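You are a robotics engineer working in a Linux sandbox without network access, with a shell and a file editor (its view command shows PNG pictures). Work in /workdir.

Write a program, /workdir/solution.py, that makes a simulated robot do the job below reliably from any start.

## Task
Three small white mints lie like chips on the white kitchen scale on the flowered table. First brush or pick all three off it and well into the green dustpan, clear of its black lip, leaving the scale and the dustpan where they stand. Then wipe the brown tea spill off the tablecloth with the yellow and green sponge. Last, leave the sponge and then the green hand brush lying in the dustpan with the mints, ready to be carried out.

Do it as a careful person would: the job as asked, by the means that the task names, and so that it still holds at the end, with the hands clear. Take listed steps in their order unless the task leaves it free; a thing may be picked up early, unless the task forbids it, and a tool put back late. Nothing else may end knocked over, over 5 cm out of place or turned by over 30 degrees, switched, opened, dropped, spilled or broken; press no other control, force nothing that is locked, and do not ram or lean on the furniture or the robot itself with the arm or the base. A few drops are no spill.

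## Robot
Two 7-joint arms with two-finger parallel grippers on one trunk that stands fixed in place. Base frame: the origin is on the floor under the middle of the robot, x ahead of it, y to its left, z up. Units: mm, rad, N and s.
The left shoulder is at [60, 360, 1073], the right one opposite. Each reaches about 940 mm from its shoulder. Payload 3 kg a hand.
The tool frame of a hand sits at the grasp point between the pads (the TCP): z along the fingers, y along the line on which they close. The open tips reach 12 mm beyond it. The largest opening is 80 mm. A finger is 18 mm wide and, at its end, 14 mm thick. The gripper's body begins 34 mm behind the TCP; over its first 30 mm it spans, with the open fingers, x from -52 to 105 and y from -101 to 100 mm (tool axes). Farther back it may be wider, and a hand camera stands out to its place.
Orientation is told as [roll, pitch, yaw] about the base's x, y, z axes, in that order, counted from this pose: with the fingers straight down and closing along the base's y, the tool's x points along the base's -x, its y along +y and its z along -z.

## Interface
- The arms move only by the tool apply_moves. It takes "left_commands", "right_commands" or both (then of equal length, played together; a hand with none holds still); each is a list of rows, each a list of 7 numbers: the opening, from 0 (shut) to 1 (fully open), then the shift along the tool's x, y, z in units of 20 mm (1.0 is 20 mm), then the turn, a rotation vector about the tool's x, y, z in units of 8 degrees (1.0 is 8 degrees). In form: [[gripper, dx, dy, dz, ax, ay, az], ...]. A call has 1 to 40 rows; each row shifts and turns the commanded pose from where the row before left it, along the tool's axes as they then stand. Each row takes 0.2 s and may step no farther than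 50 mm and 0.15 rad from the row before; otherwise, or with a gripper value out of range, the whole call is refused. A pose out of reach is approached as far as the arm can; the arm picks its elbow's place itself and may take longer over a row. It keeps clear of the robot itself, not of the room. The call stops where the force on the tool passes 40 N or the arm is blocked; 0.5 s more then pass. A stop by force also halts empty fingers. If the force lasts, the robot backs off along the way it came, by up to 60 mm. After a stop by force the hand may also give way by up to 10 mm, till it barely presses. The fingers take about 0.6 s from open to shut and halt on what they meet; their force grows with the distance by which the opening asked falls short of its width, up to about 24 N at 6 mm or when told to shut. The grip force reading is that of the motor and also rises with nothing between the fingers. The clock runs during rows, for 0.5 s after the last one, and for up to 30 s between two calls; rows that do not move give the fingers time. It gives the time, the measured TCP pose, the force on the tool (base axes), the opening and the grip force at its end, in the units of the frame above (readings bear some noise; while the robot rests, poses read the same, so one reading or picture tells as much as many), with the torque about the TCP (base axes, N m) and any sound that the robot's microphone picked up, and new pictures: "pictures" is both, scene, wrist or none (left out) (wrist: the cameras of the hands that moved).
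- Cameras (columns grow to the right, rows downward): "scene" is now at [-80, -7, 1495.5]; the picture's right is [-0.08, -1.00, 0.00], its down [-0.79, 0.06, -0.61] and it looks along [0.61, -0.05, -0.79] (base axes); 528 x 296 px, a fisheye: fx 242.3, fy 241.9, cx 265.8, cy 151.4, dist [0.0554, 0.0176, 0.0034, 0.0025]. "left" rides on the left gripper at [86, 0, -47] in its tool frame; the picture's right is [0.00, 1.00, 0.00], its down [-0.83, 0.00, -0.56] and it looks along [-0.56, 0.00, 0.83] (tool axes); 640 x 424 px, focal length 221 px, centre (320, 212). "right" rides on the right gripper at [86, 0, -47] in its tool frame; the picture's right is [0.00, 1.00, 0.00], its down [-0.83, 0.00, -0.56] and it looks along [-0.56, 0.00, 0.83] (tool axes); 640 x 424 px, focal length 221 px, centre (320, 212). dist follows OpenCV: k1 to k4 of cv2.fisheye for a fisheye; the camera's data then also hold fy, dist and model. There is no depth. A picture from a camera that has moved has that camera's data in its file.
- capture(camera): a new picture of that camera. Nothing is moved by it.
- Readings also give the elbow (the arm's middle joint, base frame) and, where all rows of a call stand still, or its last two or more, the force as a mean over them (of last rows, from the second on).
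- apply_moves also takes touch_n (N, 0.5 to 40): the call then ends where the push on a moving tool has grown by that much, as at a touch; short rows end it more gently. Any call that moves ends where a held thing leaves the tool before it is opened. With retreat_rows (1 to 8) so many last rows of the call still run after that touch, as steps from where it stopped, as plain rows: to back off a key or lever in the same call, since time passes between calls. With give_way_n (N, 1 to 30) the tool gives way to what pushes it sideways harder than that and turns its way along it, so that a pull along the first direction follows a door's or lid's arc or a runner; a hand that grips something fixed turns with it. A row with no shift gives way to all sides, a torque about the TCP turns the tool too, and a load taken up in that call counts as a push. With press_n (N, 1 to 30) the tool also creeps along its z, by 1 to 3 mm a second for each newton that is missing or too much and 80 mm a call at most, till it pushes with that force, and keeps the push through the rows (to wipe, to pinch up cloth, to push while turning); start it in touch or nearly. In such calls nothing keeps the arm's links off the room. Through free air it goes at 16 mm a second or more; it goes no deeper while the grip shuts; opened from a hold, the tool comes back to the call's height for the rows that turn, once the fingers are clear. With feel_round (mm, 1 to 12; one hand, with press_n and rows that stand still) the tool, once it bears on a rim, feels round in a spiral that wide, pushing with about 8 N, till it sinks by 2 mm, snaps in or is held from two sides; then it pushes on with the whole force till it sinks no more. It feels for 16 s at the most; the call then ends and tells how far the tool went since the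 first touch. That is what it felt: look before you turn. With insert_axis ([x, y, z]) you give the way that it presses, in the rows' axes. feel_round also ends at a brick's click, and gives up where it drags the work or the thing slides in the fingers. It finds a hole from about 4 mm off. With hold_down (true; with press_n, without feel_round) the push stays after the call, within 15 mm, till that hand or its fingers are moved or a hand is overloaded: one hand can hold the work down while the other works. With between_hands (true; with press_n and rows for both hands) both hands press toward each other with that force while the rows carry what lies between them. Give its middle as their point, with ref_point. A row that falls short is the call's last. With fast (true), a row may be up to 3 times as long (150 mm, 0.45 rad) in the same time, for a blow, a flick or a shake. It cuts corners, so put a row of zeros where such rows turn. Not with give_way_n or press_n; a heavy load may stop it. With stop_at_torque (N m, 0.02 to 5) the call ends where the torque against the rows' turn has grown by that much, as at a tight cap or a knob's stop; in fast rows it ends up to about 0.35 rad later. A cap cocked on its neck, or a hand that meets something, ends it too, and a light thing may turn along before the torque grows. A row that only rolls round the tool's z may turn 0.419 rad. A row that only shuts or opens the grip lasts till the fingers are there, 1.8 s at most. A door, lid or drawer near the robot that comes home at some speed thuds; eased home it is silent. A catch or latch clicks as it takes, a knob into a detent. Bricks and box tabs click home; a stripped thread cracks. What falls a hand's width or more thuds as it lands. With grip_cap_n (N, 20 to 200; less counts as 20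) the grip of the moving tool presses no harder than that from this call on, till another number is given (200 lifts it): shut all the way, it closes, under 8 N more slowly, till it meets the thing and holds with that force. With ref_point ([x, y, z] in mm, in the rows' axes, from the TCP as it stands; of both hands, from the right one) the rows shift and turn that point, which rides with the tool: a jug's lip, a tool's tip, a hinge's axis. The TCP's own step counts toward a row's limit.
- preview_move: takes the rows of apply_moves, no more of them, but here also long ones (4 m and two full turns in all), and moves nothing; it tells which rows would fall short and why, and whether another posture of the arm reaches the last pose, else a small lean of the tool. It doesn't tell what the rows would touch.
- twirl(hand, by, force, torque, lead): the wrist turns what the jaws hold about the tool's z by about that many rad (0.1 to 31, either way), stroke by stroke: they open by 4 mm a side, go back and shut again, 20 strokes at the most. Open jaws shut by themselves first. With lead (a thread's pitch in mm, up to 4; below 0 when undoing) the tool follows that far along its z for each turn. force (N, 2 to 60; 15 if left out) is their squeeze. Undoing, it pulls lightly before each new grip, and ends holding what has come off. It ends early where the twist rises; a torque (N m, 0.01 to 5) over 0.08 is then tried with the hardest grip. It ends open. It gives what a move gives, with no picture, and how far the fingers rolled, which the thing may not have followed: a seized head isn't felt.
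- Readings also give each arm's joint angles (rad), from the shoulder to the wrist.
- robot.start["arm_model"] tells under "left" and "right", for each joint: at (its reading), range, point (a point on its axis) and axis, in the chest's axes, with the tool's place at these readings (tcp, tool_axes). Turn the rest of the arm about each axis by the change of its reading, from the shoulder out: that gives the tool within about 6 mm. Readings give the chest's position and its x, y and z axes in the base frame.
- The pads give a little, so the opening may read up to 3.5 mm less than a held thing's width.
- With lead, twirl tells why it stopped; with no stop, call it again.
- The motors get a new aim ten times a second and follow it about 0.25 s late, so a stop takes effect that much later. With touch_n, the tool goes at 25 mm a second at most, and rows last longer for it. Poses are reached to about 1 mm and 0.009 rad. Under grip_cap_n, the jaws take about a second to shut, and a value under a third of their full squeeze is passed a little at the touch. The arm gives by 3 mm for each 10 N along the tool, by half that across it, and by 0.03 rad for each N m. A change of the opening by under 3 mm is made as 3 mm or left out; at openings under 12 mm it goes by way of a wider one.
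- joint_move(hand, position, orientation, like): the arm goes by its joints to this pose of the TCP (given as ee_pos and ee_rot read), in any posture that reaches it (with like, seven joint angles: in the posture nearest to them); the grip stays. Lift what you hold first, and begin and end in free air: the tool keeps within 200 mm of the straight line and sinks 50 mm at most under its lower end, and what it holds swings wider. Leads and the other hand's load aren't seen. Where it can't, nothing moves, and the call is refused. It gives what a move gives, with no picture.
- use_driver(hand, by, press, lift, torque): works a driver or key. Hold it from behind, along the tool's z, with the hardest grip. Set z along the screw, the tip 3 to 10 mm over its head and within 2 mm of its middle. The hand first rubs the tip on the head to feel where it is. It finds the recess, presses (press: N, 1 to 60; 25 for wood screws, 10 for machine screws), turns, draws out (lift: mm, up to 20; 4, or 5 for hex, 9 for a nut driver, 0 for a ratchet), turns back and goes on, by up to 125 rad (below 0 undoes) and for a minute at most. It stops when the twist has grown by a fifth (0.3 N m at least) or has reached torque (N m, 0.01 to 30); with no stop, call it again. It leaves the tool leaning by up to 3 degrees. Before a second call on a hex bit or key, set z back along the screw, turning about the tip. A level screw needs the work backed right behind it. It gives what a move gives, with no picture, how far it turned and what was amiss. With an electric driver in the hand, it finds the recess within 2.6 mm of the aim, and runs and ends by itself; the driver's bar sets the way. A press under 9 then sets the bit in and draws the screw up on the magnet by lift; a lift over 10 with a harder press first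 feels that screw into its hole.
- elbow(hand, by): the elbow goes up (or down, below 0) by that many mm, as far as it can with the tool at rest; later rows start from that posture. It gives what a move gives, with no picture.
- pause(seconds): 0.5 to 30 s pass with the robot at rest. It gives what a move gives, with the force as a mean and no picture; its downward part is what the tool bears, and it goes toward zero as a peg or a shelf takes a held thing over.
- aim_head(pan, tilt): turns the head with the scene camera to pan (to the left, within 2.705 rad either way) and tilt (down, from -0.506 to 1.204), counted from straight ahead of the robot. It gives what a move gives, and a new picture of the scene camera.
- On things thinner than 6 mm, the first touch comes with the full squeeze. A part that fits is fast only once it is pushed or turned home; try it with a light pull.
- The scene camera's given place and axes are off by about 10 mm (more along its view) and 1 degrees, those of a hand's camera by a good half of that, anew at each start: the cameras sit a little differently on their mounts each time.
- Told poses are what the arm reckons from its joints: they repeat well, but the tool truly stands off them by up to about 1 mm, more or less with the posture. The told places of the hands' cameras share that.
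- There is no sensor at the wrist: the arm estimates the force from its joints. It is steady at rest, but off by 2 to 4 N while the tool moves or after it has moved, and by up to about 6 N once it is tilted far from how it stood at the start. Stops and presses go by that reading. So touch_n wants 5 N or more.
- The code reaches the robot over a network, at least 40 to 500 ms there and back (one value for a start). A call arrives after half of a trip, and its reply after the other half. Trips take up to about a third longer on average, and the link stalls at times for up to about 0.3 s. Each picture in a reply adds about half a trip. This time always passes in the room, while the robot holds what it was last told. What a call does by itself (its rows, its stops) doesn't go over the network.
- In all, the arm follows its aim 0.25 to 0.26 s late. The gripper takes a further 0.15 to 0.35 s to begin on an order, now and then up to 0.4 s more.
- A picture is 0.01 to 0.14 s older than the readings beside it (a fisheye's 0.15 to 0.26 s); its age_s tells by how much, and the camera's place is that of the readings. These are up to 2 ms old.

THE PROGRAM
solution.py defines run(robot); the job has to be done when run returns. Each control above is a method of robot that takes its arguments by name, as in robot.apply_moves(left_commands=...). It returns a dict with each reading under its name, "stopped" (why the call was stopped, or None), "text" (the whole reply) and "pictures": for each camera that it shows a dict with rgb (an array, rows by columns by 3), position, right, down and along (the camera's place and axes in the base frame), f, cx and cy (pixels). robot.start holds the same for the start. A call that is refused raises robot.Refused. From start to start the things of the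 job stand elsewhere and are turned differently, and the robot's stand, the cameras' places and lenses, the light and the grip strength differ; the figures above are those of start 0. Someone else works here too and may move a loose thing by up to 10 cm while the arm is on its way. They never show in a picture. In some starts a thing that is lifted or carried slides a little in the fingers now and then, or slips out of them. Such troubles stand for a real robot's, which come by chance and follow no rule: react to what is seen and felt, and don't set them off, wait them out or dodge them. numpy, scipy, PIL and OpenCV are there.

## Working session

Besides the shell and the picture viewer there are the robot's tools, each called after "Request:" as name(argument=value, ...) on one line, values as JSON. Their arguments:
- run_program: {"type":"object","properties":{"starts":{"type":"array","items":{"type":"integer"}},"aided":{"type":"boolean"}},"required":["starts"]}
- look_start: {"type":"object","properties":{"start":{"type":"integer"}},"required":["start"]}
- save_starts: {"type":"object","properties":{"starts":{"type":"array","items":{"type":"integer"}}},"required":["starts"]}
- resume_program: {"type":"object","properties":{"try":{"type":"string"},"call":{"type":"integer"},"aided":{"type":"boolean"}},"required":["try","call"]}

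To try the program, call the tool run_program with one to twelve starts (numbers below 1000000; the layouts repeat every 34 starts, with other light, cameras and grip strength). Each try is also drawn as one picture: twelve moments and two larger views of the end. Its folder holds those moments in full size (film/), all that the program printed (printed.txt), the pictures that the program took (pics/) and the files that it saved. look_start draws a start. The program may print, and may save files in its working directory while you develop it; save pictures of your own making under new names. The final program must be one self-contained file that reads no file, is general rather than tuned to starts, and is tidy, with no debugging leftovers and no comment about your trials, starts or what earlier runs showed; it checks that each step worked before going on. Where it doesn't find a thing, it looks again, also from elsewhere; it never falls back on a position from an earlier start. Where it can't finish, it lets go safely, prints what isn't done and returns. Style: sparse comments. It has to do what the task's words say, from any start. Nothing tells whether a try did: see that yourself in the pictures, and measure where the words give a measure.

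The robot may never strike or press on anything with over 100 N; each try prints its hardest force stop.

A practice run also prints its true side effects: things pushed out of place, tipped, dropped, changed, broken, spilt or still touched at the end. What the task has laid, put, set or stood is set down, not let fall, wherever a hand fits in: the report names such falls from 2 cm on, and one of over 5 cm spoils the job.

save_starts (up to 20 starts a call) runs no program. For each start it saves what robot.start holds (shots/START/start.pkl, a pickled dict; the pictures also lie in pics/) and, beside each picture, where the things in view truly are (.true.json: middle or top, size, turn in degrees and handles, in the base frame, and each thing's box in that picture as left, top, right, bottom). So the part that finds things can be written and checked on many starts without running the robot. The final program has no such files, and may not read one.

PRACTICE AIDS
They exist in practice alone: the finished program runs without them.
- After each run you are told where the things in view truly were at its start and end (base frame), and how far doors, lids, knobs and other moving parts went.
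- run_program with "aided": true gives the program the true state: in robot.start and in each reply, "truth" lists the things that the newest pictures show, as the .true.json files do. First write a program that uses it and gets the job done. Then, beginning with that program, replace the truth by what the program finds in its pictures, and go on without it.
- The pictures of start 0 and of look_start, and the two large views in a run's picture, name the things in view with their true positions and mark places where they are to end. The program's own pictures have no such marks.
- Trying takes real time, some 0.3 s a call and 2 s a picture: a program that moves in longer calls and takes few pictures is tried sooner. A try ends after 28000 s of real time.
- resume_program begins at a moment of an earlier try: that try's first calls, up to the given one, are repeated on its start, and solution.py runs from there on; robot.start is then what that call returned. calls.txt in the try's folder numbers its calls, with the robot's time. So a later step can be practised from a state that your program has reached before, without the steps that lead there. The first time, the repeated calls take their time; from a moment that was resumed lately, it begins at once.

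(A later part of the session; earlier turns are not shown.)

```bash
cd /workdir; mkdir -p dev; cat > dev/summ.py <<'E'
import json,sys,glob,pickle
for s in sorted(int(p.split('/')[1]) for p in glob.glob('shots/*')):
    T={}
    m=[]
    for c in ['scene','left','right']:
        for t in json.load(open(f'shots/{s}/pics/000_{c}.true.json'))['things']:
            if t['name']=='mint':
                if t['centre'] not in m: m.append(t['centre'])
            else: T[t['name']]=t
    d=pickle.load(open(f'shots/{s}/start.pkl','rb'))
    print(s,'L',d['left_ee_pos'],'R',d['right_ee_pos'],d['head pan, tilt'])
    for k,t in T.items():
        print('   ',k,t['centre'],t.get('size'),t.get('yaw'),t.get('foot_top_z'),t.get('handles'),t.get('corners'))
    print('    mints',m)
E
python3 dev/summ.py
```

```text
0 L [525.3, 105.8, 1064.2] R [423.8, -313.6, 1041.2] [-0.082, 0.909]
    dustpan [600.0, 142.0, 782.0] [343.0, 245.0, 64.0] 90.0 [750.0, 814.0] [[600.0, 24.0, 799.0]] None
    sponge [520.0, -80.0, 766.0] None None None None [[490.0, -35.0, 753.0], [490.0, -125.0, 753.0], [550.0, -125.0, 753.0], [550.0, -35.0, 779.0]]
    hand brush [800.0, 10.0, 789.0] [284.0, 36.0, 78.0] 90.0 [750.0, 828.0] [[800.0, -75.0, 813.0]] None
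    kitchen scale [620.0, -260.0, 759.0] [170.0, 220.0, 18.0] 90.0 [750.0, 768.0] None None
    kitchen scale tare button [706.0, -205.0, 769.0] None None None [[706.0, -205.0, 771.0]] None
    mints [[644.0, -202.0, 771.0], [654.0, -320.0, 771.0], [530.0, -259.0, 771.0]]
1 L [647.0, 265.7, 1069.9] R [519.7, -315.3, 1066.2] [-0.4, 0.904]
    dustpan [550.0, 192.0, 782.0] [343.0, 245.0, 64.0] 90.0 [750.0, 814.0] [[550.0, 73.0, 799.0]] None
    sponge [491.0, -46.0, 766.0] None None None None [[438.0, -54.0, 767.0], [519.0, -92.0, 779.0], [544.0, -38.0, 767.0], [463.0, 0.0, 753.0]]
    hand brush [750.0, 59.0, 789.0] [284.0, 36.0, 78.0] 90.0 [750.0, 828.0] [[750.0, -26.0, 813.0]] None
    kitchen scale [570.0, -210.0, 759.0] [170.0, 220.0, 18.0] 90.0 [750.0, 768.0] None None
    tied handle [772.0, 464.0, 836.0] None None None None [[749.0, 400.0, 890.0], [749.0, 400.0, 890.0], [795.0, 528.0, 890.0], [795.0, 528.0, 890.0]]
    marker pen [800.0, 240.0, 759.0] [135.0, 20.0, 18.0] 102.0 [750.0, 768.0] None None
    finished bucket [770.0, 465.0, 825.0] [171.0, 175.0, 149.0] 160.0 [750.0, 899.0] None None
    kitchen scale tare button [656.0, -155.0, 769.0] None None None [[656.0, -155.0, 771.0]] None
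    single paper bucket [853.0, -192.0, 824.0] [171.0, 171.0, 149.0] 100.0 [699.0, 950.0] None None
    plastic bag [784.0, -416.0, 760.0] None None None None [[685.0, -485.0, 751.0], [874.0, -455.0, 758.0], [866.0, -363.0, 757.0], [688.0, -342.0, 750.0]]
    paper bucket [748.0, -600.0, 824.0] [171.0, 171.0, 149.0] 105.0 [749.0, 898.0] None None
    mints [[506.0, -288.0, 771.0], [481.0, -175.0, 771.0], [553.0, -135.0, 771.0]]
2 L [551.3, 217.5, 1064.5] R [564.7, -237.6, 1063.8] [0.473, 1.166]
    dustpan [550.0, 242.0, 782.0] [343.0, 245.0, 64.0] 90.0 [750.0, 814.0] [[550.0, 124.0, 799.0]] None
    sponge [506.0, 13.0, 766.0] None None None None [[459.0, -12.0, 753.0], [548.0, -21.0, 767.0], [553.0, 39.0, 753.0], [464.0, 47.0, 753.0]]
    hand brush [750.0, 110.0, 789.0] [284.0, 36.0, 78.0] 90.0 [750.0, 828.0] [[750.0, 25.0, 813.0]] None
    kitchen scale [570.0, -160.0, 759.0] [170.0, 220.0, 18.0] 90.0 [750.0, 768.0] None None
    kitchen scale tare button [656.0, -105.0, 769.0] None None None [[656.0, -105.0, 771.0]] None
    single paper bucket [853.0, -141.0, 824.0] [171.0, 171.0, 149.0] 101.0 [699.0, 950.0] None None
    plastic bag [784.0, -365.0, 760.0] None None None None [[685.0, -435.0, 751.0], [874.0, -405.0, 758.0], [866.0, -313.0, 757.0], [688.0, -291.0, 750.0]]
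    marker pen [800.0, 290.0, 759.0] [135.0, 20.0, 18.0] 102.0 [750.0, 768.0] None None
    paper bucket [748.0, -550.0, 824.0] [171.0, 171.0, 149.0] 105.0 [749.0, 898.0] None None
    packing sleeve [748.0, -550.0, 845.0] None None None None [[661.0, -565.0, 755.0], [764.0, -637.0, 755.0], [838.0, -550.0, 755.0], [732.0, -462.0, 755.0]]
    tied handle [772.0, 515.0, 836.0] None None None None [[748.0, 450.0, 890.0], [748.0, 450.0, 890.0], [795.0, 579.0, 890.0], [795.0, 579.0, 890.0]]
    mints [[477.0, -151.0, 771.0], [555.0, -230.0, 771.0], [605.0, -172.0, 771.0]]
3 L [499.4, 153.9, 1128.5] R [541.5, -313.6, 1114.2] [0.567, 1.098]
    dustpan [550.0, 192.0, 782.0] [343.0, 245.0, 64.0] 90.0 [750.0, 814.0] [[550.0, 73.0, 799.0]] None
    sponge [515.0, -39.0, 766.0] None None None None [[464.0, -21.0, 779.0], [479.0, -79.0, 753.0], [566.0, -57.0, 753.0], [551.0, 1.0, 767.0]]
    hand brush [750.0, 59.0, 789.0] [284.0, 36.0, 78.0] 90.0 [750.0, 828.0] [[750.0, -26.0, 813.0]] None
    kitchen scale [570.0, -210.0, 759.0] [170.0, 220.0, 18.0] 90.0 [750.0, 768.0] None None
    kitchen scale tare button [656.0, -155.0, 769.0] None None None [[656.0, -155.0, 771.0]] None
    single paper bucket [853.0, -192.0, 824.0] [171.0, 171.0, 149.0] 100.0 [699.0, 950.0] None None
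    paper bucket [748.0, -600.0, 824.0] [171.0, 171.0, 149.0] 105.0 [749.0, 898.0] None None
    plastic bag [784.0, -416.0, 760.0] None None None None [[685.0, -485.0, 751.0], [874.0, -455.0, 758.0], [866.0, -363.0, 757.0], [688.0, -342.0, 750.0]]
    packing sleeve [748.0, -600.0, 845.0] None None None None [[661.0, -615.0, 755.0], [764.0, -688.0, 755.0], [837.0, -600.0, 755.0], [732.0, -512.0, 755.0]]
    mints [[627.0, -146.0, 771.0], [477.0, -187.0, 771.0], [623.0, -216.0, 771.0]]
4 L [525.1, 139.2, 1125.3] R [442.8, -336.0, 1078.2] [-0.194, 1.168]
    dustpan [600.0, 142.0, 782.0] [343.0, 245.0, 64.0] 90.0 [750.0, 814.0] [[600.0, 24.0, 799.0]] None
    sponge [488.0, -100.0, 766.0] None None None None [[440.0, -124.0, 767.0], [492.0, -154.0, 753.0], [536.0, -75.0, 753.0], [484.0, -46.0, 753.0]]
    hand brush [780.0, 111.0, 789.0] [284.0, 36.0, 78.0] 94.0 [750.0, 828.0] [[786.0, 26.0, 813.0]] None
    kitchen scale [620.0, -260.0, 759.0] [170.0, 220.0, 18.0] 90.0 [750.0, 768.0] None None
    kitchen scale tare button [706.0, -205.0, 769.0] None None None [[706.0, -205.0, 771.0]] None
    mints [[556.0, -315.0, 771.0], [659.0, -314.0, 771.0], [561.0, -221.0, 771.0]]
5 L [520.9, 203.6, 1099.2] R [593.5, -265.2, 1045.8] [0.4, 0.637]
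    dustpan [500.0, 192.0, 782.0] [343.0, 245.0, 64.0] 90.0 [750.0, 814.0] [[500.0, 74.0, 799.0]] None
    sponge [455.0, -52.0, 766.0] None None None None [[411.0, -21.0, 779.0], [410.0, -81.0, 753.0], [499.0, -83.0, 753.0], [500.0, -23.0, 767.0]]
    hand brush [678.0, 130.0, 789.0] [284.0, 36.0, 78.0] -87.0 [750.0, 828.0] [[673.0, 215.0, 813.0]] None
    kitchen scale tare button [606.0, -155.0, 769.0] None None None [[606.0, -155.0, 771.0]] None
    kitchen scale [520.0, -210.0, 759.0] [170.0, 220.0, 18.0] 90.0 [750.0, 768.0] None None
    single paper bucket [803.0, -191.0, 824.0] [171.0, 171.0, 149.0] 101.0 [699.0, 950.0] None None
    plastic bag [734.0, -415.0, 760.0] None None None None [[635.0, -485.0, 751.0], [825.0, -455.0, 758.0], [816.0, -363.0, 757.0], [638.0, -341.0, 750.0]]
    paper bucket [698.0, -600.0, 824.0] [171.0, 171.0, 149.0] 105.0 [749.0, 898.0] None None
    packing sleeve [698.0, -600.0, 845.0] None None None None [[611.0, -615.0, 755.0], [714.0, -687.0, 755.0], [788.0, -600.0, 755.0], [682.0, -512.0, 755.0]]
    marker pen [750.0, 240.0, 759.0] [135.0, 20.0, 18.0] 102.0 [750.0, 768.0] None None
    tied handle [722.0, 465.0, 836.0] None None None None [[698.0, 400.0, 890.0], [698.0, 400.0, 890.0], [745.0, 529.0, 890.0], [745.0, 529.0, 890.0]]
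    mints [[439.0, -146.0, 771.0], [569.0, -243.0, 771.0], [523.0, -246.0, 771.0]]
6 L [406.1, 58.3, 1080.0] R [512.0, -378.0, 1118.0] [-0.173, 1.023]
    dustpan [550.0, 142.0, 782.0] [343.0, 245.0, 64.0] 90.0 [750.0, 814.0] [[550.0, 23.0, 799.0]] None
    sponge [458.0, -106.0, 766.0] None None None None [[410.0, -81.0, 767.0], [417.0, -141.0, 753.0], [506.0, -131.0, 753.0], [499.0, -71.0, 753.0]]
    hand brush [727.0, 54.0, 789.0] [284.0, 36.0, 78.0] 84.0 [750.0, 828.0] [[718.0, -31.0, 813.0]] None
    kitchen scale [570.0, -260.0, 759.0] [170.0, 220.0, 18.0] 90.0 [750.0, 768.0] None None
    kitchen scale tare button [656.0, -205.0, 769.0] None None None [[656.0, -205.0, 771.0]] None
    paper bucket [748.0, -650.0, 824.0] [171.0, 171.0, 149.0] 105.0 [749.0, 898.0] None None
    mints [[485.0, -336.0, 771.0], [625.0, -182.0, 771.0], [489.0, -241.0, 771.0]]
7 L [659.7, 133.8, 1111.0] R [589.5, -341.4, 1089.9] [-0.298, 1.201]
    dustpan [550.0, 142.0, 782.0] [343.0, 245.0, 64.0] 90.0 [750.0, 814.0] [[550.0, 24.0, 799.0]] None
    sponge [470.0, -80.0, 766.0] None None None None [[440.0, -35.0, 753.0], [440.0, -125.0, 753.0], [500.0, -125.0, 753.0], [500.0, -35.0, 779.0]]
    hand brush [750.0, 10.0, 789.0] [284.0, 36.0, 78.0] 90.0 [750.0, 828.0] [[750.0, -75.0, 813.0]] None
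    kitchen scale [570.0, -260.0, 759.0] [170.0, 220.0, 18.0] 90.0 [750.0, 768.0] None None
    kitchen scale tare button [656.0, -205.0, 769.0] None None None [[656.0, -205.0, 771.0]] None
    single paper bucket [853.0, -241.0, 824.0] [171.0, 171.0, 149.0] 101.0 [699.0, 950.0] None None
    marker pen [800.0, 190.0, 759.0] [135.0, 20.0, 18.0] 102.0 [750.0, 768.0] None None
    plastic bag [784.0, -465.0, 760.0] None None None None [[685.0, -535.0, 751.0], [875.0, -505.0, 758.0], [866.0, -413.0, 757.0], [688.0, -391.0, 750.0]]
    tied handle [772.0, 415.0, 836.0] None None None None [[748.0, 350.0, 890.0], [748.0, 350.0, 890.0], [795.0, 479.0, 890.0], [795.0, 479.0, 890.0]]
    paper bucket [748.0, -650.0, 824.0] [171.0, 171.0, 149.0] 105.0 [749.0, 898.0] None None
    packing sleeve [748.0, -650.0, 845.0] None None None None [[661.0, -665.0, 755.0], [764.0, -737.0, 755.0], [838.0, -650.0, 755.0], [732.0, -562.0, 755.0]]
    mints [[545.0, -282.0, 771.0], [482.0, -228.0, 771.0], [625.0, -227.0, 771.0]]
8 L [643.9, 192.7, 1124.2] R [581.3, -368.3, 1106.4] [-0.148, 0.501]
    dustpan [550.0, 192.0, 782.0] [343.0, 245.0, 64.0] 90.0 [750.0, 814.0] [[550.0, 74.0, 799.0]] None
    sponge [510.0, -44.0, 766.0] None None None None [[457.0, -35.0, 779.0], [481.0, -89.0, 753.0], [563.0, -53.0, 753.0], [539.0, 2.0, 753.0]]
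    hand brush [750.0, 60.0, 789.0] [284.0, 36.0, 78.0] 90.0 [750.0, 828.0] [[750.0, -25.0, 813.0]] None
    paper bucket [748.0, -600.0, 824.0] [171.0, 171.0, 149.0] 105.0 [749.0, 898.0] None None
    kitchen scale [570.0, -210.0, 759.0] [170.0, 220.0, 18.0] 90.0 [750.0, 768.0] None None
    packing sleeve [748.0, -600.0, 845.0] None None None None [[661.0, -615.0, 755.0], [764.0, -687.0, 755.0], [838.0, -600.0, 755.0], [732.0, -512.0, 755.0]]
    marker pen [800.0, 240.0, 759.0] [135.0, 20.0, 18.0] 102.0 [750.0, 768.0] None None
    plastic bag [784.0, -415.0, 760.0] None None None None [[685.0, -485.0, 751.0], [875.0, -455.0, 758.0], [866.0, -363.0, 757.0], [688.0, -341.0, 750.0]]
    kitchen scale tare button [656.0, -155.0, 769.0] None None None [[656.0, -155.0, 771.0]] None
    tied handle [772.0, 465.0, 836.0] None None None None [[748.0, 400.0, 890.0], [748.0, 400.0, 890.0], [795.0, 529.0, 890.0], [795.0, 529.0, 890.0]]
    single paper bucket [853.0, -191.0, 824.0] [171.0, 171.0, 149.0] 101.0 [699.0, 950.0] None None
    mints [[619.0, -256.0, 771.0], [547.0, -242.0, 771.0], [569.0, -276.0, 771.0]]
9 L [510.6, 183.7, 1084.6] R [433.5, -297.3, 1119.7] [-0.353, 0.862]
    dustpan [600.0, 142.0, 782.0] [343.0, 245.0, 64.0] 90.0 [750.0, 814.0] [[600.0, 24.0, 799.0]] None
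    sponge [521.0, -106.0, 766.0] None None None None [[470.0, -90.0, 753.0], [487.0, -147.0, 753.0], [572.0, -122.0, 767.0], [556.0, -64.0, 753.0]]
    hand brush [800.0, 10.0, 789.0] [284.0, 36.0, 78.0] 90.0 [750.0, 828.0] [[800.0, -75.0, 813.0]] None
    kitchen scale [620.0, -260.0, 759.0] [170.0, 220.0, 18.0] 90.0 [750.0, 768.0] None None
    mints [[606.0, -193.0, 771.0], [678.0, -237.0, 771.0], [539.0, -245.0, 771.0]]
10 L [653.6, 186.8, 1056.5] R [582.4, -280.0, 1046.1] [-0.36, 1.201]
    dustpan [500.0, 192.0, 782.0] [343.0, 245.0, 64.0] 90.0 [750.0, 814.0] [[500.0, 74.0, 799.0]] None
    sponge [420.0, -30.0, 766.0] None None None None [[390.0, 15.0, 753.0], [390.0, -75.0, 753.0], [450.0, -75.0, 753.0], [450.0, 15.0, 779.0]]
    hand brush [700.0, 60.0, 789.0] [284.0, 36.0, 78.0] 90.0 [750.0, 828.0] [[700.0, -25.0, 813.0]] None
    kitchen scale [520.0, -210.0, 759.0] [170.0, 220.0, 18.0] 90.0 [750.0, 768.0] None None
    kitchen scale tare button [606.0, -155.0, 769.0] None None None [[606.0, -155.0, 771.0]] None
    single paper bucket [803.0, -191.0, 824.0] [171.0, 171.0, 149.0] 101.0 [699.0, 950.0] None None
    marker pen [750.0, 240.0, 759.0] [135.0, 20.0, 18.0] 102.0 [750.0, 768.0] None None
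    plastic bag [734.0, -415.0, 760.0] None None None None [[635.0, -485.0, 751.0], [825.0, -455.0, 758.0], [816.0, -363.0, 757.0], [638.0, -341.0, 750.0]]
    tied handle [722.0, 465.0, 836.0] None None None None [[698.0, 400.0, 890.0], [698.0, 400.0, 890.0], [745.0, 529.0, 890.0], [745.0, 529.0, 890.0]]
    long loose string [887.0, 174.0, 762.0] None None None None [[792.0, 80.0, 751.0], [792.0, 80.0, 751.0], [1003.0, 219.0, 802.0], [934.0, 237.0, 775.0]]
    finished bucket [720.0, 465.0, 825.0] [171.0, 175.0, 149.0] 160.0 [750.0, 899.0] None None
    paper bucket [698.0, -600.0, 840.0] [171.0, 171.0, 149.0] 90.0 [766.0, 915.0] None None
    mints [[556.0, -140.0, 771.0], [509.0, -136.0, 771.0], [564.0, -287.0, 771.0]]
11 L [523.3, 261.4, 1132.3] R [492.3, -265.0, 1039.4] [0.295, 1.147]
    dustpan [600.0, 242.0, 782.0] [343.0, 245.0, 64.0] 90.0 [750.0, 814.0] [[600.0, 124.0, 799.0]] None
    sponge [543.0, 4.0, 766.0] None None None None [[490.0, 15.0, 779.0], [513.0, -41.0, 767.0], [596.0, -6.0, 753.0], [573.0, 49.0, 767.0]]
    hand brush [800.0, 110.0, 789.0] [284.0, 36.0, 78.0] 90.0 [750.0, 828.0] [[800.0, 25.0, 813.0]] None
    kitchen scale [620.0, -160.0, 759.0] [170.0, 220.0, 18.0] 90.0 [750.0, 768.0] None None
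    kitchen scale tare button [706.0, -105.0, 769.0] None None None [[706.0, -105.0, 771.0]] None
    mints [[537.0, -103.0, 771.0], [621.0, -217.0, 771.0], [616.0, -154.0, 771.0]]
12 L [607.9, 156.4, 1026.7] R [476.3, -283.0, 1045.5] [-0.271, 0.473]
    dustpan [550.0, 192.0, 782.0] [343.0, 245.0, 64.0] 90.0 [750.0, 814.0] [[550.0, 74.0, 799.0]] None
    sponge [505.0, -60.0, 766.0] None None None None [[451.0, -64.0, 753.0], [529.0, -108.0, 753.0], [559.0, -56.0, 753.0], [481.0, -12.0, 767.0]]
    hand brush [730.0, 194.0, 789.0] [284.0, 36.0, 78.0] -85.0 [750.0, 828.0] [[722.0, 278.0, 813.0]] None
    kitchen scale [570.0, -210.0, 759.0] [170.0, 220.0, 18.0] 90.0 [750.0, 768.0] None None
    marker pen [800.0, 240.0, 759.0] [135.0, 20.0, 18.0] 102.0 [750.0, 768.0] None None
    kitchen scale tare button [656.0, -155.0, 769.0] None None None [[656.0, -155.0, 771.0]] None
    tied handle [772.0, 465.0, 836.0] None None None None [[748.0, 400.0, 890.0], [748.0, 400.0, 890.0], [795.0, 529.0, 890.0], [795.0, 529.0, 890.0]]
    long loose string [928.0, 78.0, 760.0] None None None None [[857.0, -59.0, 751.0], [857.0, -59.0, 751.0], [1033.0, 182.0, 796.0], [1033.0, 182.0, 796.0]]
    finished bucket [770.0, 465.0, 825.0] [171.0, 175.0, 149.0] 160.0 [750.0, 899.0] None None
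    single paper bucket [853.0, -191.0, 824.0] [171.0, 171.0, 149.0] 101.0 [699.0, 950.0] None None
    plastic bag [784.0, -415.0, 760.0] None None None None [[685.0, -485.0, 751.0], [875.0, -455.0, 758.0], [866.0, -363.0, 757.0], [688.0, -341.0, 750.0]]
    mints [[557.0, -202.0, 771.0], [475.0, -284.0, 771.0], [607.0, -212.0, 771.0]]
13 L [601.8, 182.0, 1030.4] R [602.3, -263.5, 1070.9] [-0.016, 0.759]
    dustpan [550.0, 192.0, 782.0] [343.0, 245.0, 64.0] 90.0 [750.0, 814.0] [[550.0, 74.0, 799.0]] None
    sponge [532.0, -51.0, 766.0] None None None None [[501.0, -7.0, 753.0], [503.0, -96.0, 767.0], [563.0, -95.0, 753.0], [561.0, -5.0, 753.0]]
    hand brush [733.0, 121.0, 789.0] [284.0, 36.0, 78.0] -86.0 [750.0, 828.0] [[728.0, 205.0, 813.0]] None
    kitchen scale [570.0, -210.0, 759.0] [170.0, 220.0, 18.0] 90.0 [750.0, 768.0] None None
    kitchen scale tare button [656.0, -155.0, 769.0] None None None [[656.0, -155.0, 771.0]] None
    marker pen [800.0, 240.0, 759.0] [135.0, 20.0, 18.0] 102.0 [750.0, 768.0] None None
    single paper bucket [853.0, -191.0, 824.0] [171.0, 171.0, 149.0] 101.0 [699.0, 950.0] None None
    tied handle [772.0, 465.0, 836.0] None None None None [[748.0, 400.0, 890.0], [748.0, 400.0, 890.0], [795.0, 529.0, 890.0], [795.0, 529.0, 890.0]]
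    plastic bag [784.0, -415.0, 760.0] None None None None [[685.0, -485.0, 751.0], [875.0, -455.0, 758.0], [866.0, -363.0, 757.0], [688.0, -341.0, 750.0]]
    finished bucket [770.0, 465.0, 825.0] [171.0, 175.0, 149.0] 160.0 [750.0, 899.0] None None
    long loose string [926.0, 156.0, 766.0] None None None None [[816.0, 144.0, 751.0], [1046.0, 118.0, 811.0], [1046.0, 118.0, 811.0], [816.0, 144.0, 751.0]]
    paper bucket [748.0, -600.0, 832.0] [171.0, 171.0, 149.0] 30.0 [758.0, 907.0] None None
    mints [[530.0, -201.0, 771.0], [543.0, -286.0, 771.0], [545.0, -136.0, 771.0]]
14 L [559.2, 121.8, 1069.3] R [589.4, -374.8, 1120.6] [0.23, 1.098]
    dustpan [550.0, 192.0, 782.0] [343.0, 245.0, 64.0] 90.0 [750.0, 814.0] [[550.0, 74.0, 799.0]] None
    sponge [446.0, -32.0, 766.0] None None None None [[399.0, -58.0, 753.0], [488.0, -66.0, 767.0], [493.0, -6.0, 753.0], [404.0, 2.0, 753.0]]
    hand brush [750.0, 60.0, 789.0] [284.0, 36.0, 78.0] 90.0 [750.0, 828.0] [[750.0, -25.0, 813.0]] None
    paper bucket [748.0, -600.0, 824.0] [171.0, 171.0, 149.0] 105.0 [749.0, 898.0] None None
    packing sleeve [748.0, -600.0, 845.0] None None None None [[661.0, -615.0, 755.0], [764.0, -687.0, 755.0], [838.0, -600.0, 755.0], [732.0, -512.0, 755.0]]
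    kitchen scale [570.0, -210.0, 759.0] [170.0, 220.0, 18.0] 90.0 [750.0, 768.0] None None
    marker pen [800.0, 240.0, 759.0] [135.0, 20.0, 18.0] 102.0 [750.0, 768.0] None None
    plastic bag [784.0, -415.0, 760.0] None None None None [[685.0, -485.0, 751.0], [875.0, -455.0, 758.0], [866.0, -363.0, 757.0], [688.0, -341.0, 750.0]]
    kitchen scale tare button [656.0, -155.0, 769.0] None None None [[656.0, -155.0, 771.0]] None
    single paper bucket [853.0, -191.0, 824.0] [171.0, 171.0, 149.0] 101.0 [699.0, 950.0] None None
    mints [[478.0, -145.0, 771.0], [499.0, -288.0, 771.0], [501.0, -260.0, 771.0]]
15 L [655.6, 226.3, 1061.8] R [534.3, -250.3, 1053.2] [0.024, 1.012]
    dustpan [550.0, 192.0, 782.0] [343.0, 245.0, 64.0] 90.0 [750.0, 814.0] [[550.0, 73.0, 799.0]] None
    sponge [512.0, -60.0, 766.0] None None None None [[460.0, -45.0, 753.0], [479.0, -102.0, 753.0], [564.0, -75.0, 779.0], [545.0, -18.0, 753.0]]
    hand brush [750.0, 59.0, 789.0] [284.0, 36.0, 78.0] 90.0 [750.0, 828.0] [[750.0, -26.0, 813.0]] None
    kitchen scale [570.0, -210.0, 759.0] [170.0, 220.0, 18.0] 90.0 [750.0, 768.0] None None
    kitchen scale tare button [656.0, -155.0, 769.0] None None None [[656.0, -155.0, 771.0]] None
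    marker pen [800.0, 240.0, 759.0] [135.0, 20.0, 18.0] 102.0 [750.0, 768.0] None None
    tied handle [772.0, 464.0, 836.0] None None None None [[749.0, 400.0, 890.0], [749.0, 400.0, 890.0], [795.0, 528.0, 890.0], [795.0, 528.0, 890.0]]
    finished bucket [770.0, 465.0, 825.0] [171.0, 175.0, 149.0] 160.0 [750.0, 899.0] None None
    single paper bucket [853.0, -192.0, 824.0] [171.0, 171.0, 149.0] 100.0 [699.0, 950.0] None None
    long loose string [941.0, 290.0, 759.0] None None None None [[843.0, 338.0, 751.0], [1010.0, 206.0, 790.0], [1010.0, 206.0, 790.0], [843.0, 338.0, 751.0]]
    plastic bag [784.0, -416.0, 760.0] None None None None [[685.0, -485.0, 751.0], [874.0, -455.0, 758.0], [866.0, -363.0, 757.0], [688.0, -342.0, 750.0]]
    mints [[522.0, -268.0, 771.0], [540.0, -176.0, 771.0], [473.0, -246.0, 771.0]]
16 L [609.2, 136.6, 1030.4] R [522.7, -303.0, 1062.1] [0.04, 0.977]
    dustpan [500.0, 142.0, 782.0] [343.0, 245.0, 64.0] 90.0 [750.0, 814.0] [[500.0, 24.0, 799.0]] None
    sponge [403.0, -92.0, 766.0] None None None None [[353.0, -111.0, 753.0], [440.0, -131.0, 753.0], [453.0, -73.0, 767.0], [366.0, -53.0, 779.0]]
    hand brush [700.0, 10.0, 789.0] [284.0, 36.0, 78.0] 90.0 [750.0, 828.0] [[700.0, -75.0, 813.0]] None
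    kitchen scale [520.0, -260.0, 759.0] [170.0, 220.0, 18.0] 90.0 [750.0, 768.0] None None
    marker pen [750.0, 190.0, 759.0] [135.0, 20.0, 18.0] 102.0 [750.0, 768.0] None None
    kitchen scale tare button [606.0, -205.0, 769.0] None None None [[606.0, -205.0, 771.0]] None
    single paper bucket [803.0, -241.0, 824.0] [171.0, 171.0, 149.0] 101.0 [699.0, 950.0] None None
    tied handle [722.0, 415.0, 836.0] None None None None [[698.0, 350.0, 890.0], [698.0, 350.0, 890.0], [745.0, 479.0, 890.0], [745.0, 479.0, 890.0]]
    long loose string [878.0, 28.0, 760.0] None None None None [[807.0, -109.0, 751.0], [807.0, -109.0, 751.0], [983.0, 132.0, 796.0], [983.0, 132.0, 796.0]]
    finished bucket [720.0, 415.0, 825.0] [171.0, 175.0, 149.0] 160.0 [750.0, 899.0] None None
    plastic bag [734.0, -465.0, 760.0] None None None None [[635.0, -535.0, 751.0], [825.0, -505.0, 758.0], [816.0, -413.0, 757.0], [638.0, -391.0, 750.0]]
    mints [[453.0, -251.0, 771.0], [482.0, -254.0, 771.0], [475.0, -313.0, 771.0]]
17 L [493.1, 261.4, 1131.0] R [508.3, -222.2, 1064.9] [0.426, 0.874]
    dustpan [550.0, 242.0, 782.0] [343.0, 245.0, 64.0] 90.0 [750.0, 814.0] [[550.0, 124.0, 799.0]] None
    sponge [464.0, -4.0, 766.0] None None None None [[412.0, -18.0, 753.0], [457.0, -57.0, 753.0], [516.0, 10.0, 767.0], [471.0, 50.0, 753.0]]
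    hand brush [750.0, 110.0, 789.0] [284.0, 36.0, 78.0] 90.0 [750.0, 828.0] [[750.0, 25.0, 813.0]] None
    kitchen scale [570.0, -160.0, 759.0] [170.0, 220.0, 18.0] 90.0 [750.0, 768.0] None None
    kitchen scale tare button [656.0, -105.0, 769.0] None None None [[656.0, -105.0, 771.0]] None
    single paper bucket [853.0, -141.0, 824.0] [171.0, 171.0, 149.0] 101.0 [699.0, 950.0] None None
    plastic bag [784.0, -365.0, 760.0] None None None None [[685.0, -435.0, 751.0], [874.0, -405.0, 758.0], [866.0, -313.0, 757.0], [688.0, -291.0, 750.0]]
    mints [[477.0, -161.0, 771.0], [584.0, -141.0, 771.0], [578.0, -108.0, 771.0]]
18 L [538.1, 137.1, 1036.5] R [410.4, -314.0, 1118.3] [-0.304, 0.904]
    dustpan [550.0, 142.0, 782.0] [343.0, 245.0, 64.0] 90.0 [750.0, 814.0] [[550.0, 24.0, 799.0]] None
    sponge [516.0, -104.0, 766.0] None None None None [[469.0, -130.0, 753.0], [523.0, -157.0, 753.0], [563.0, -77.0, 767.0], [509.0, -50.0, 753.0]]
    hand brush [750.0, 10.0, 789.0] [284.0, 36.0, 78.0] 90.0 [750.0, 828.0] [[750.0, -75.0, 813.0]] None
    marker pen [800.0, 190.0, 759.0] [135.0, 20.0, 18.0] 102.0 [750.0, 768.0] None None
    kitchen scale [570.0, -260.0, 759.0] [170.0, 220.0, 18.0] 90.0 [750.0, 768.0] None None
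    tied handle [772.0, 415.0, 836.0] None None None None [[748.0, 350.0, 890.0], [748.0, 350.0, 890.0], [795.0, 479.0, 890.0], [795.0, 479.0, 890.0]]
    finished bucket [770.0, 415.0, 825.0] [171.0, 175.0, 149.0] 160.0 [750.0, 899.0] None None
    kitchen scale tare button [656.0, -205.0, 769.0] None None None [[656.0, -205.0, 771.0]] None
    mints [[565.0, -309.0, 771.0], [610.0, -257.0, 771.0], [570.0, -270.0, 771.0]]
19 L [605.3, 235.4, 1111.9] R [584.8, -285.6, 1103.3] [0.058, 1.201]
    dustpan [550.0, 192.0, 782.0] [343.0, 245.0, 64.0] 90.0 [750.0, 814.0] [[550.0, 73.0, 799.0]] None
    sponge [450.0, -33.0, 766.0] None None None None [[400.0, -12.0, 779.0], [412.0, -71.0, 753.0], [500.0, -54.0, 753.0], [488.0, 5.0, 767.0]]
    hand brush [725.0, 116.0, 789.0] [284.0, 36.0, 78.0] -89.0 [750.0, 828.0] [[724.0, 200.0, 813.0]] None
    kitchen scale [570.0, -210.0, 759.0] [170.0, 220.0, 18.0] 90.0 [750.0, 768.0] None None
    kitchen scale tare button [656.0, -155.0, 769.0] None None None [[656.0, -155.0, 771.0]] None
    single paper bucket [853.0, -192.0, 824.0] [171.0, 171.0, 149.0] 100.0 [699.0, 950.0] None None
    tied handle [772.0, 464.0, 836.0] None None None None [[749.0, 400.0, 890.0], [749.0, 400.0, 890.0], [795.0, 528.0, 890.0], [795.0, 528.0, 890.0]]
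    marker pen [800.0, 240.0, 759.0] [135.0, 20.0, 18.0] 102.0 [750.0, 768.0] None None
    plastic bag [784.0, -416.0, 760.0] None None None None [[685.0, -485.0, 751.0], [874.0, -455.0, 758.0], [866.0, -363.0, 757.0], [688.0, -342.0, 750.0]]
    finished bucket [770.0, 465.0, 825.0] [171.0, 175.0, 149.0] 160.0 [750.0, 899.0] None None
    paper bucket [748.0, -600.0, 824.0] [171.0, 171.0, 149.0] 105.0 [749.0, 898.0] None None
    mints [[625.0, -271.0, 771.0], [559.0, -140.0, 771.0], [547.0, -204.0, 771.0]]
```

```bash
cd /workdir; cat > dev/mont.py <<'E'
import sys,cv2,numpy as np
out=sys.argv[1]; cols=int(sys.argv[2]); sc=float(sys.argv[3])
ims=[cv2.imread(p) for p in sys.argv[4:]]
h=max(i.shape[0] for i in ims); w=max(i.shape[1] for i in ims)
rows=(len(ims)+cols-1)//cols
M=np.zeros((rows*h,cols*w,3),np.uint8)
for k,(i,p) in enumerate(zip(ims,sys.argv[4:])):
    i=i.copy()
    cv2.putText(i,p[-34:],(3,14),0,0.45,(0,255,255),1)
    M[k//cols*h:k//cols*h+i.shape[0],k%cols*w:k%cols*w+i.shape[1]]=i
if sc!=1: M=cv2.resize(M,None,fx=sc,fy=sc,interpolation=cv2.INTER_AREA if sc<1 else cv2.INTER_CUBIC)
cv2.imwrite(out,M)
E
python3 dev/mont.py dev/m.png 3 1 $(for s in 0 1 2 3 4 5 6 7 8 9 10 11; do echo shots/$s/pics/000_scene.png; done)
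python3 dev/mont.py dev/m2.png 3 1 $(for s in 0 1 2 3 4 5 6 7 8; do echo shots/$s/pics/000_right.png; done)
```

```text
(no output)
```

View /workdir/dev/m.png

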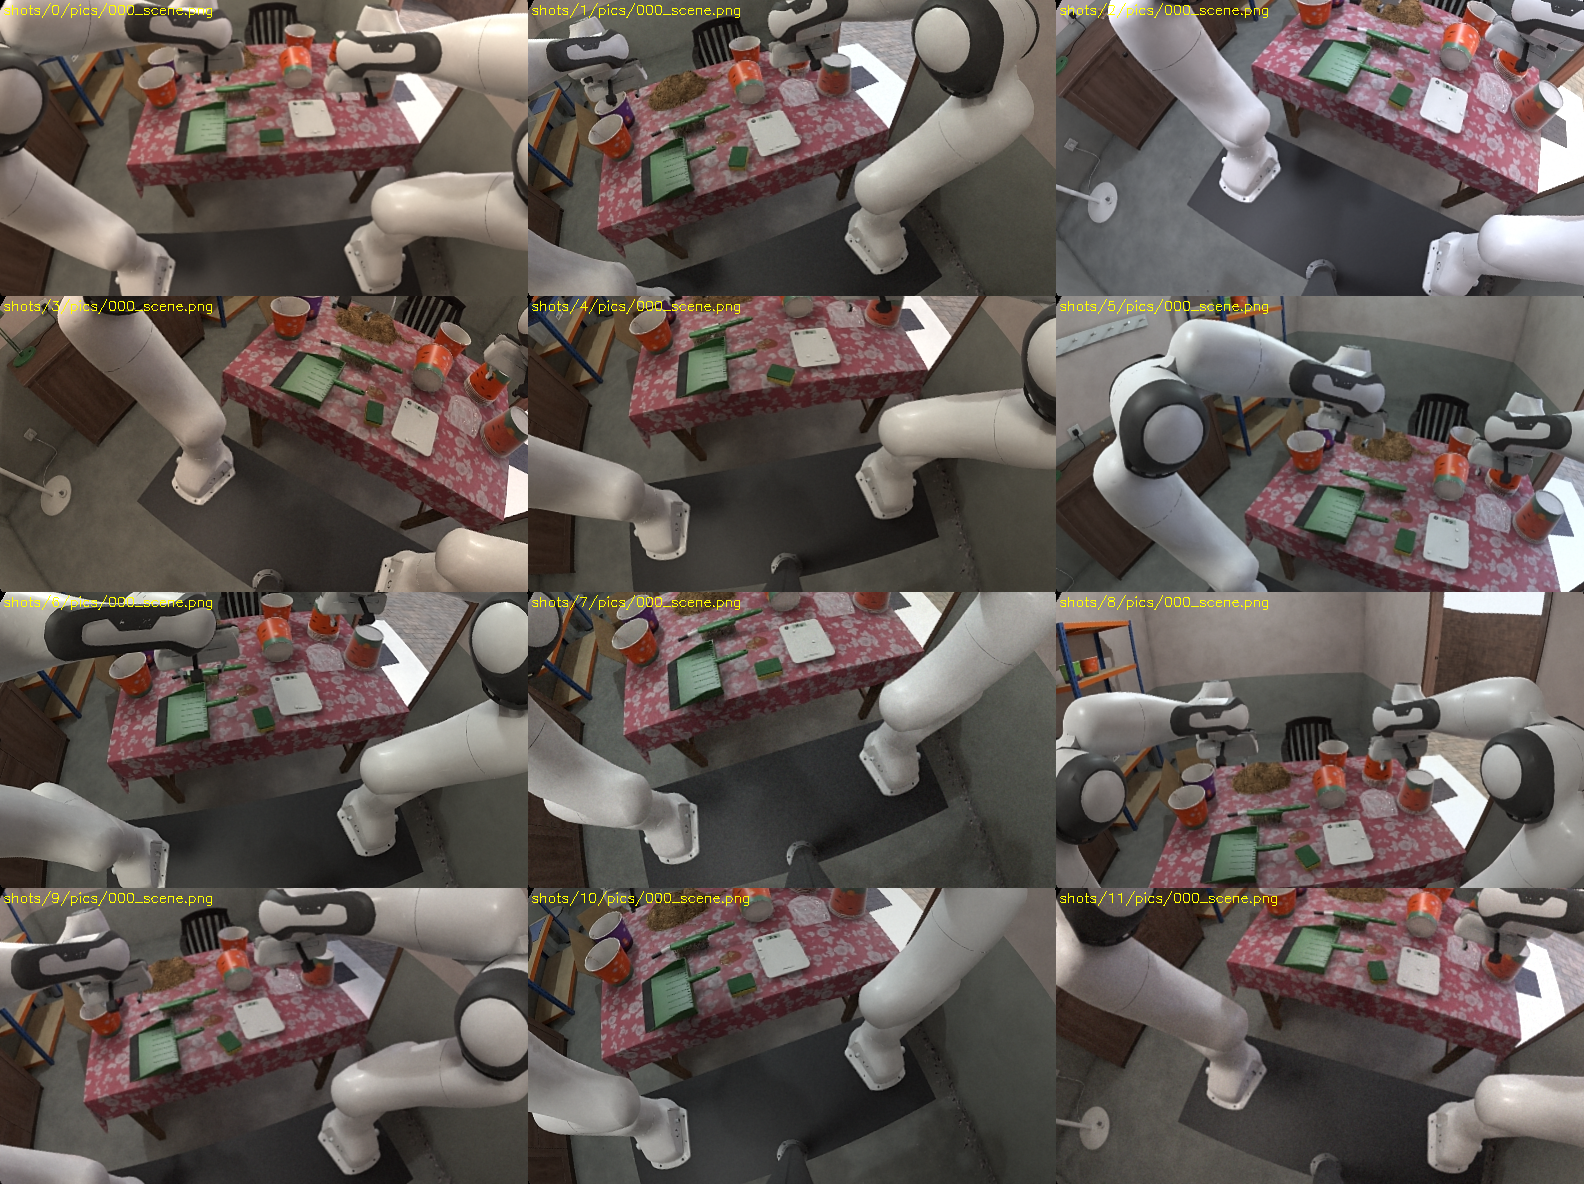

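View /workdir/dev/m2.png

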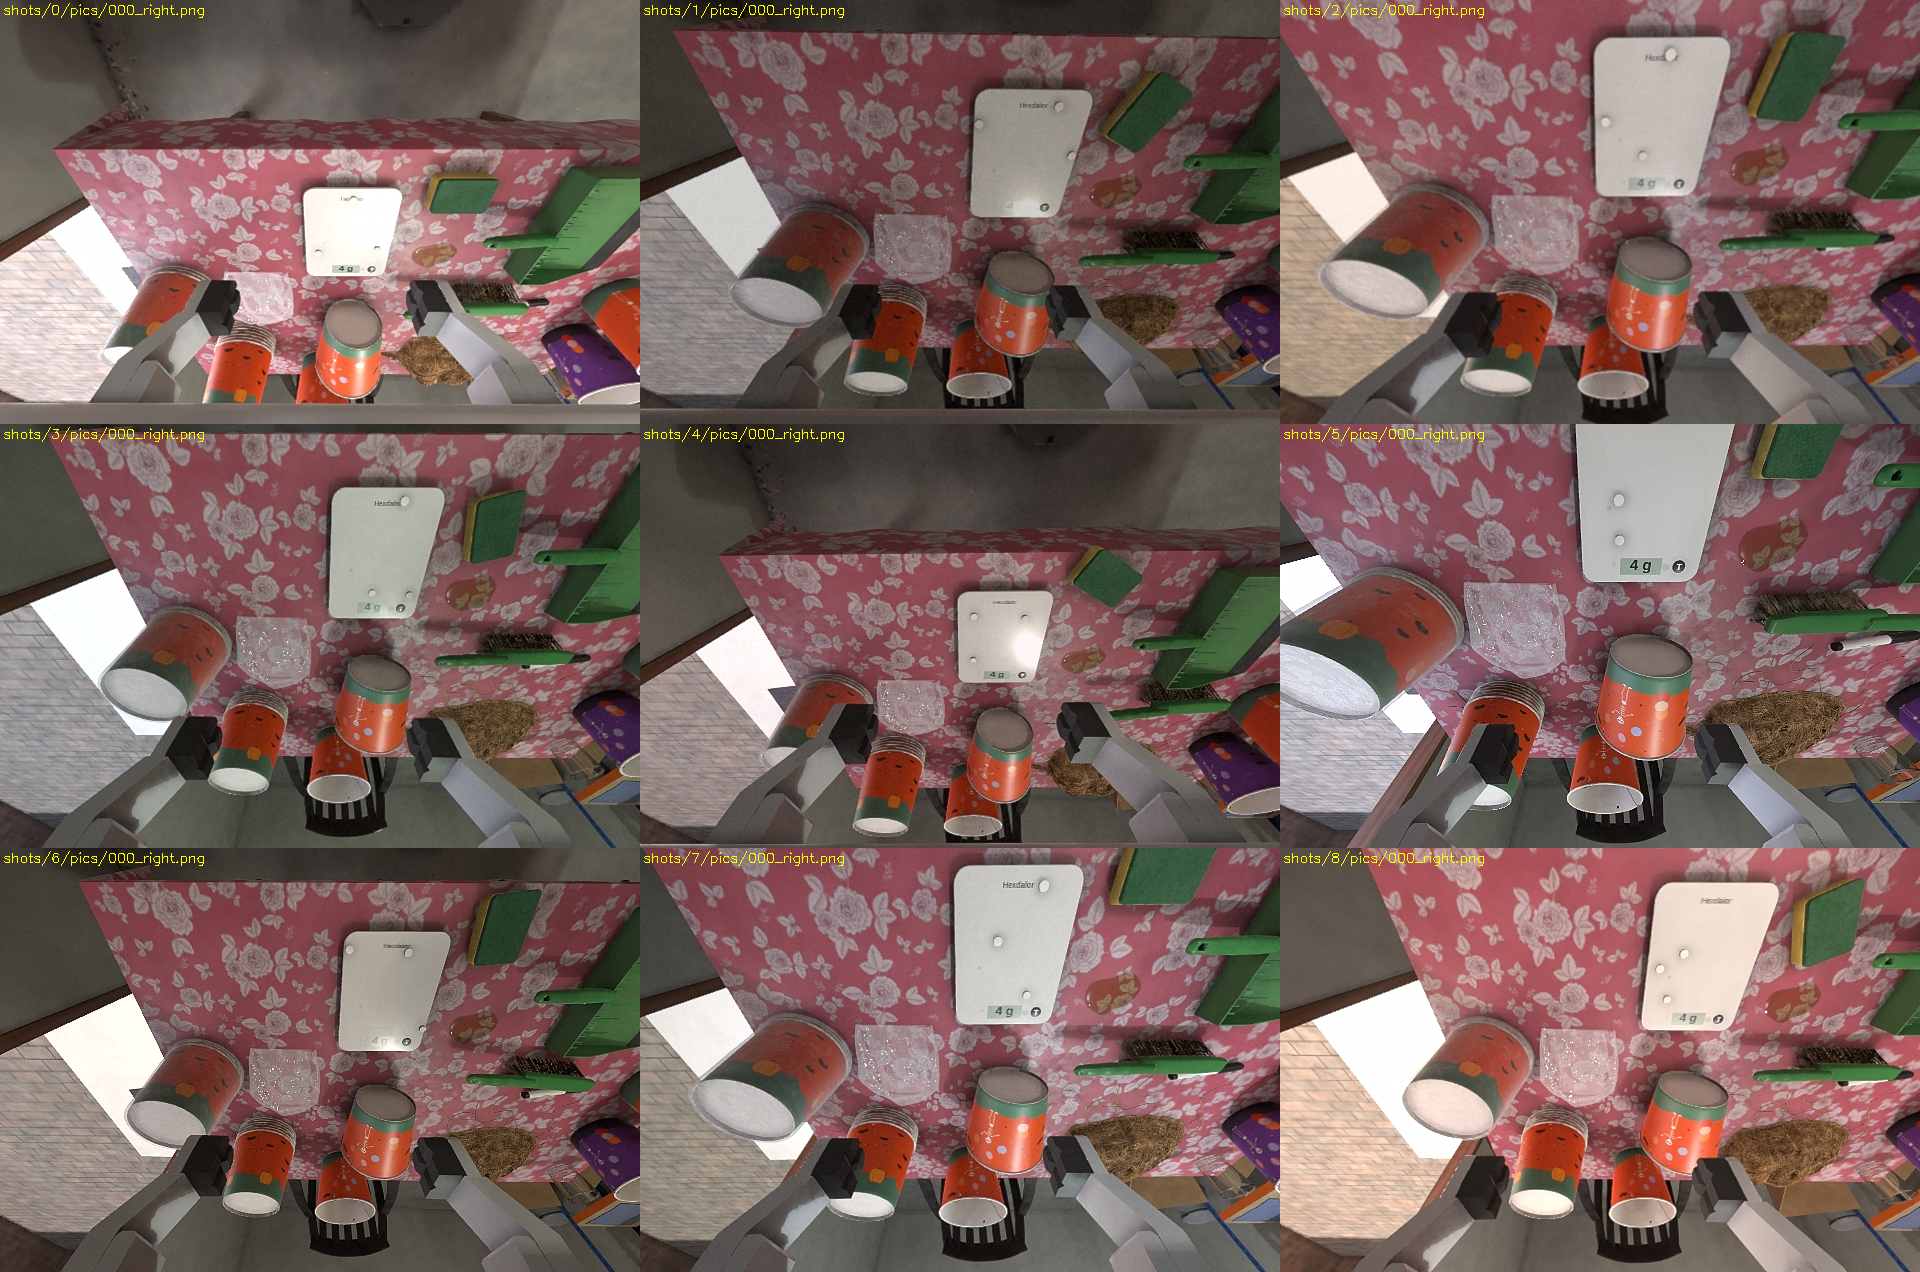

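```bash
cd /workdir; python3 dev/mont.py dev/m2.png 3 1 $(for s in 0 1 2 4 5 6 12 13 19; do echo shots/$s/pics/000_left.png; done)
```

```text
(no output)
```

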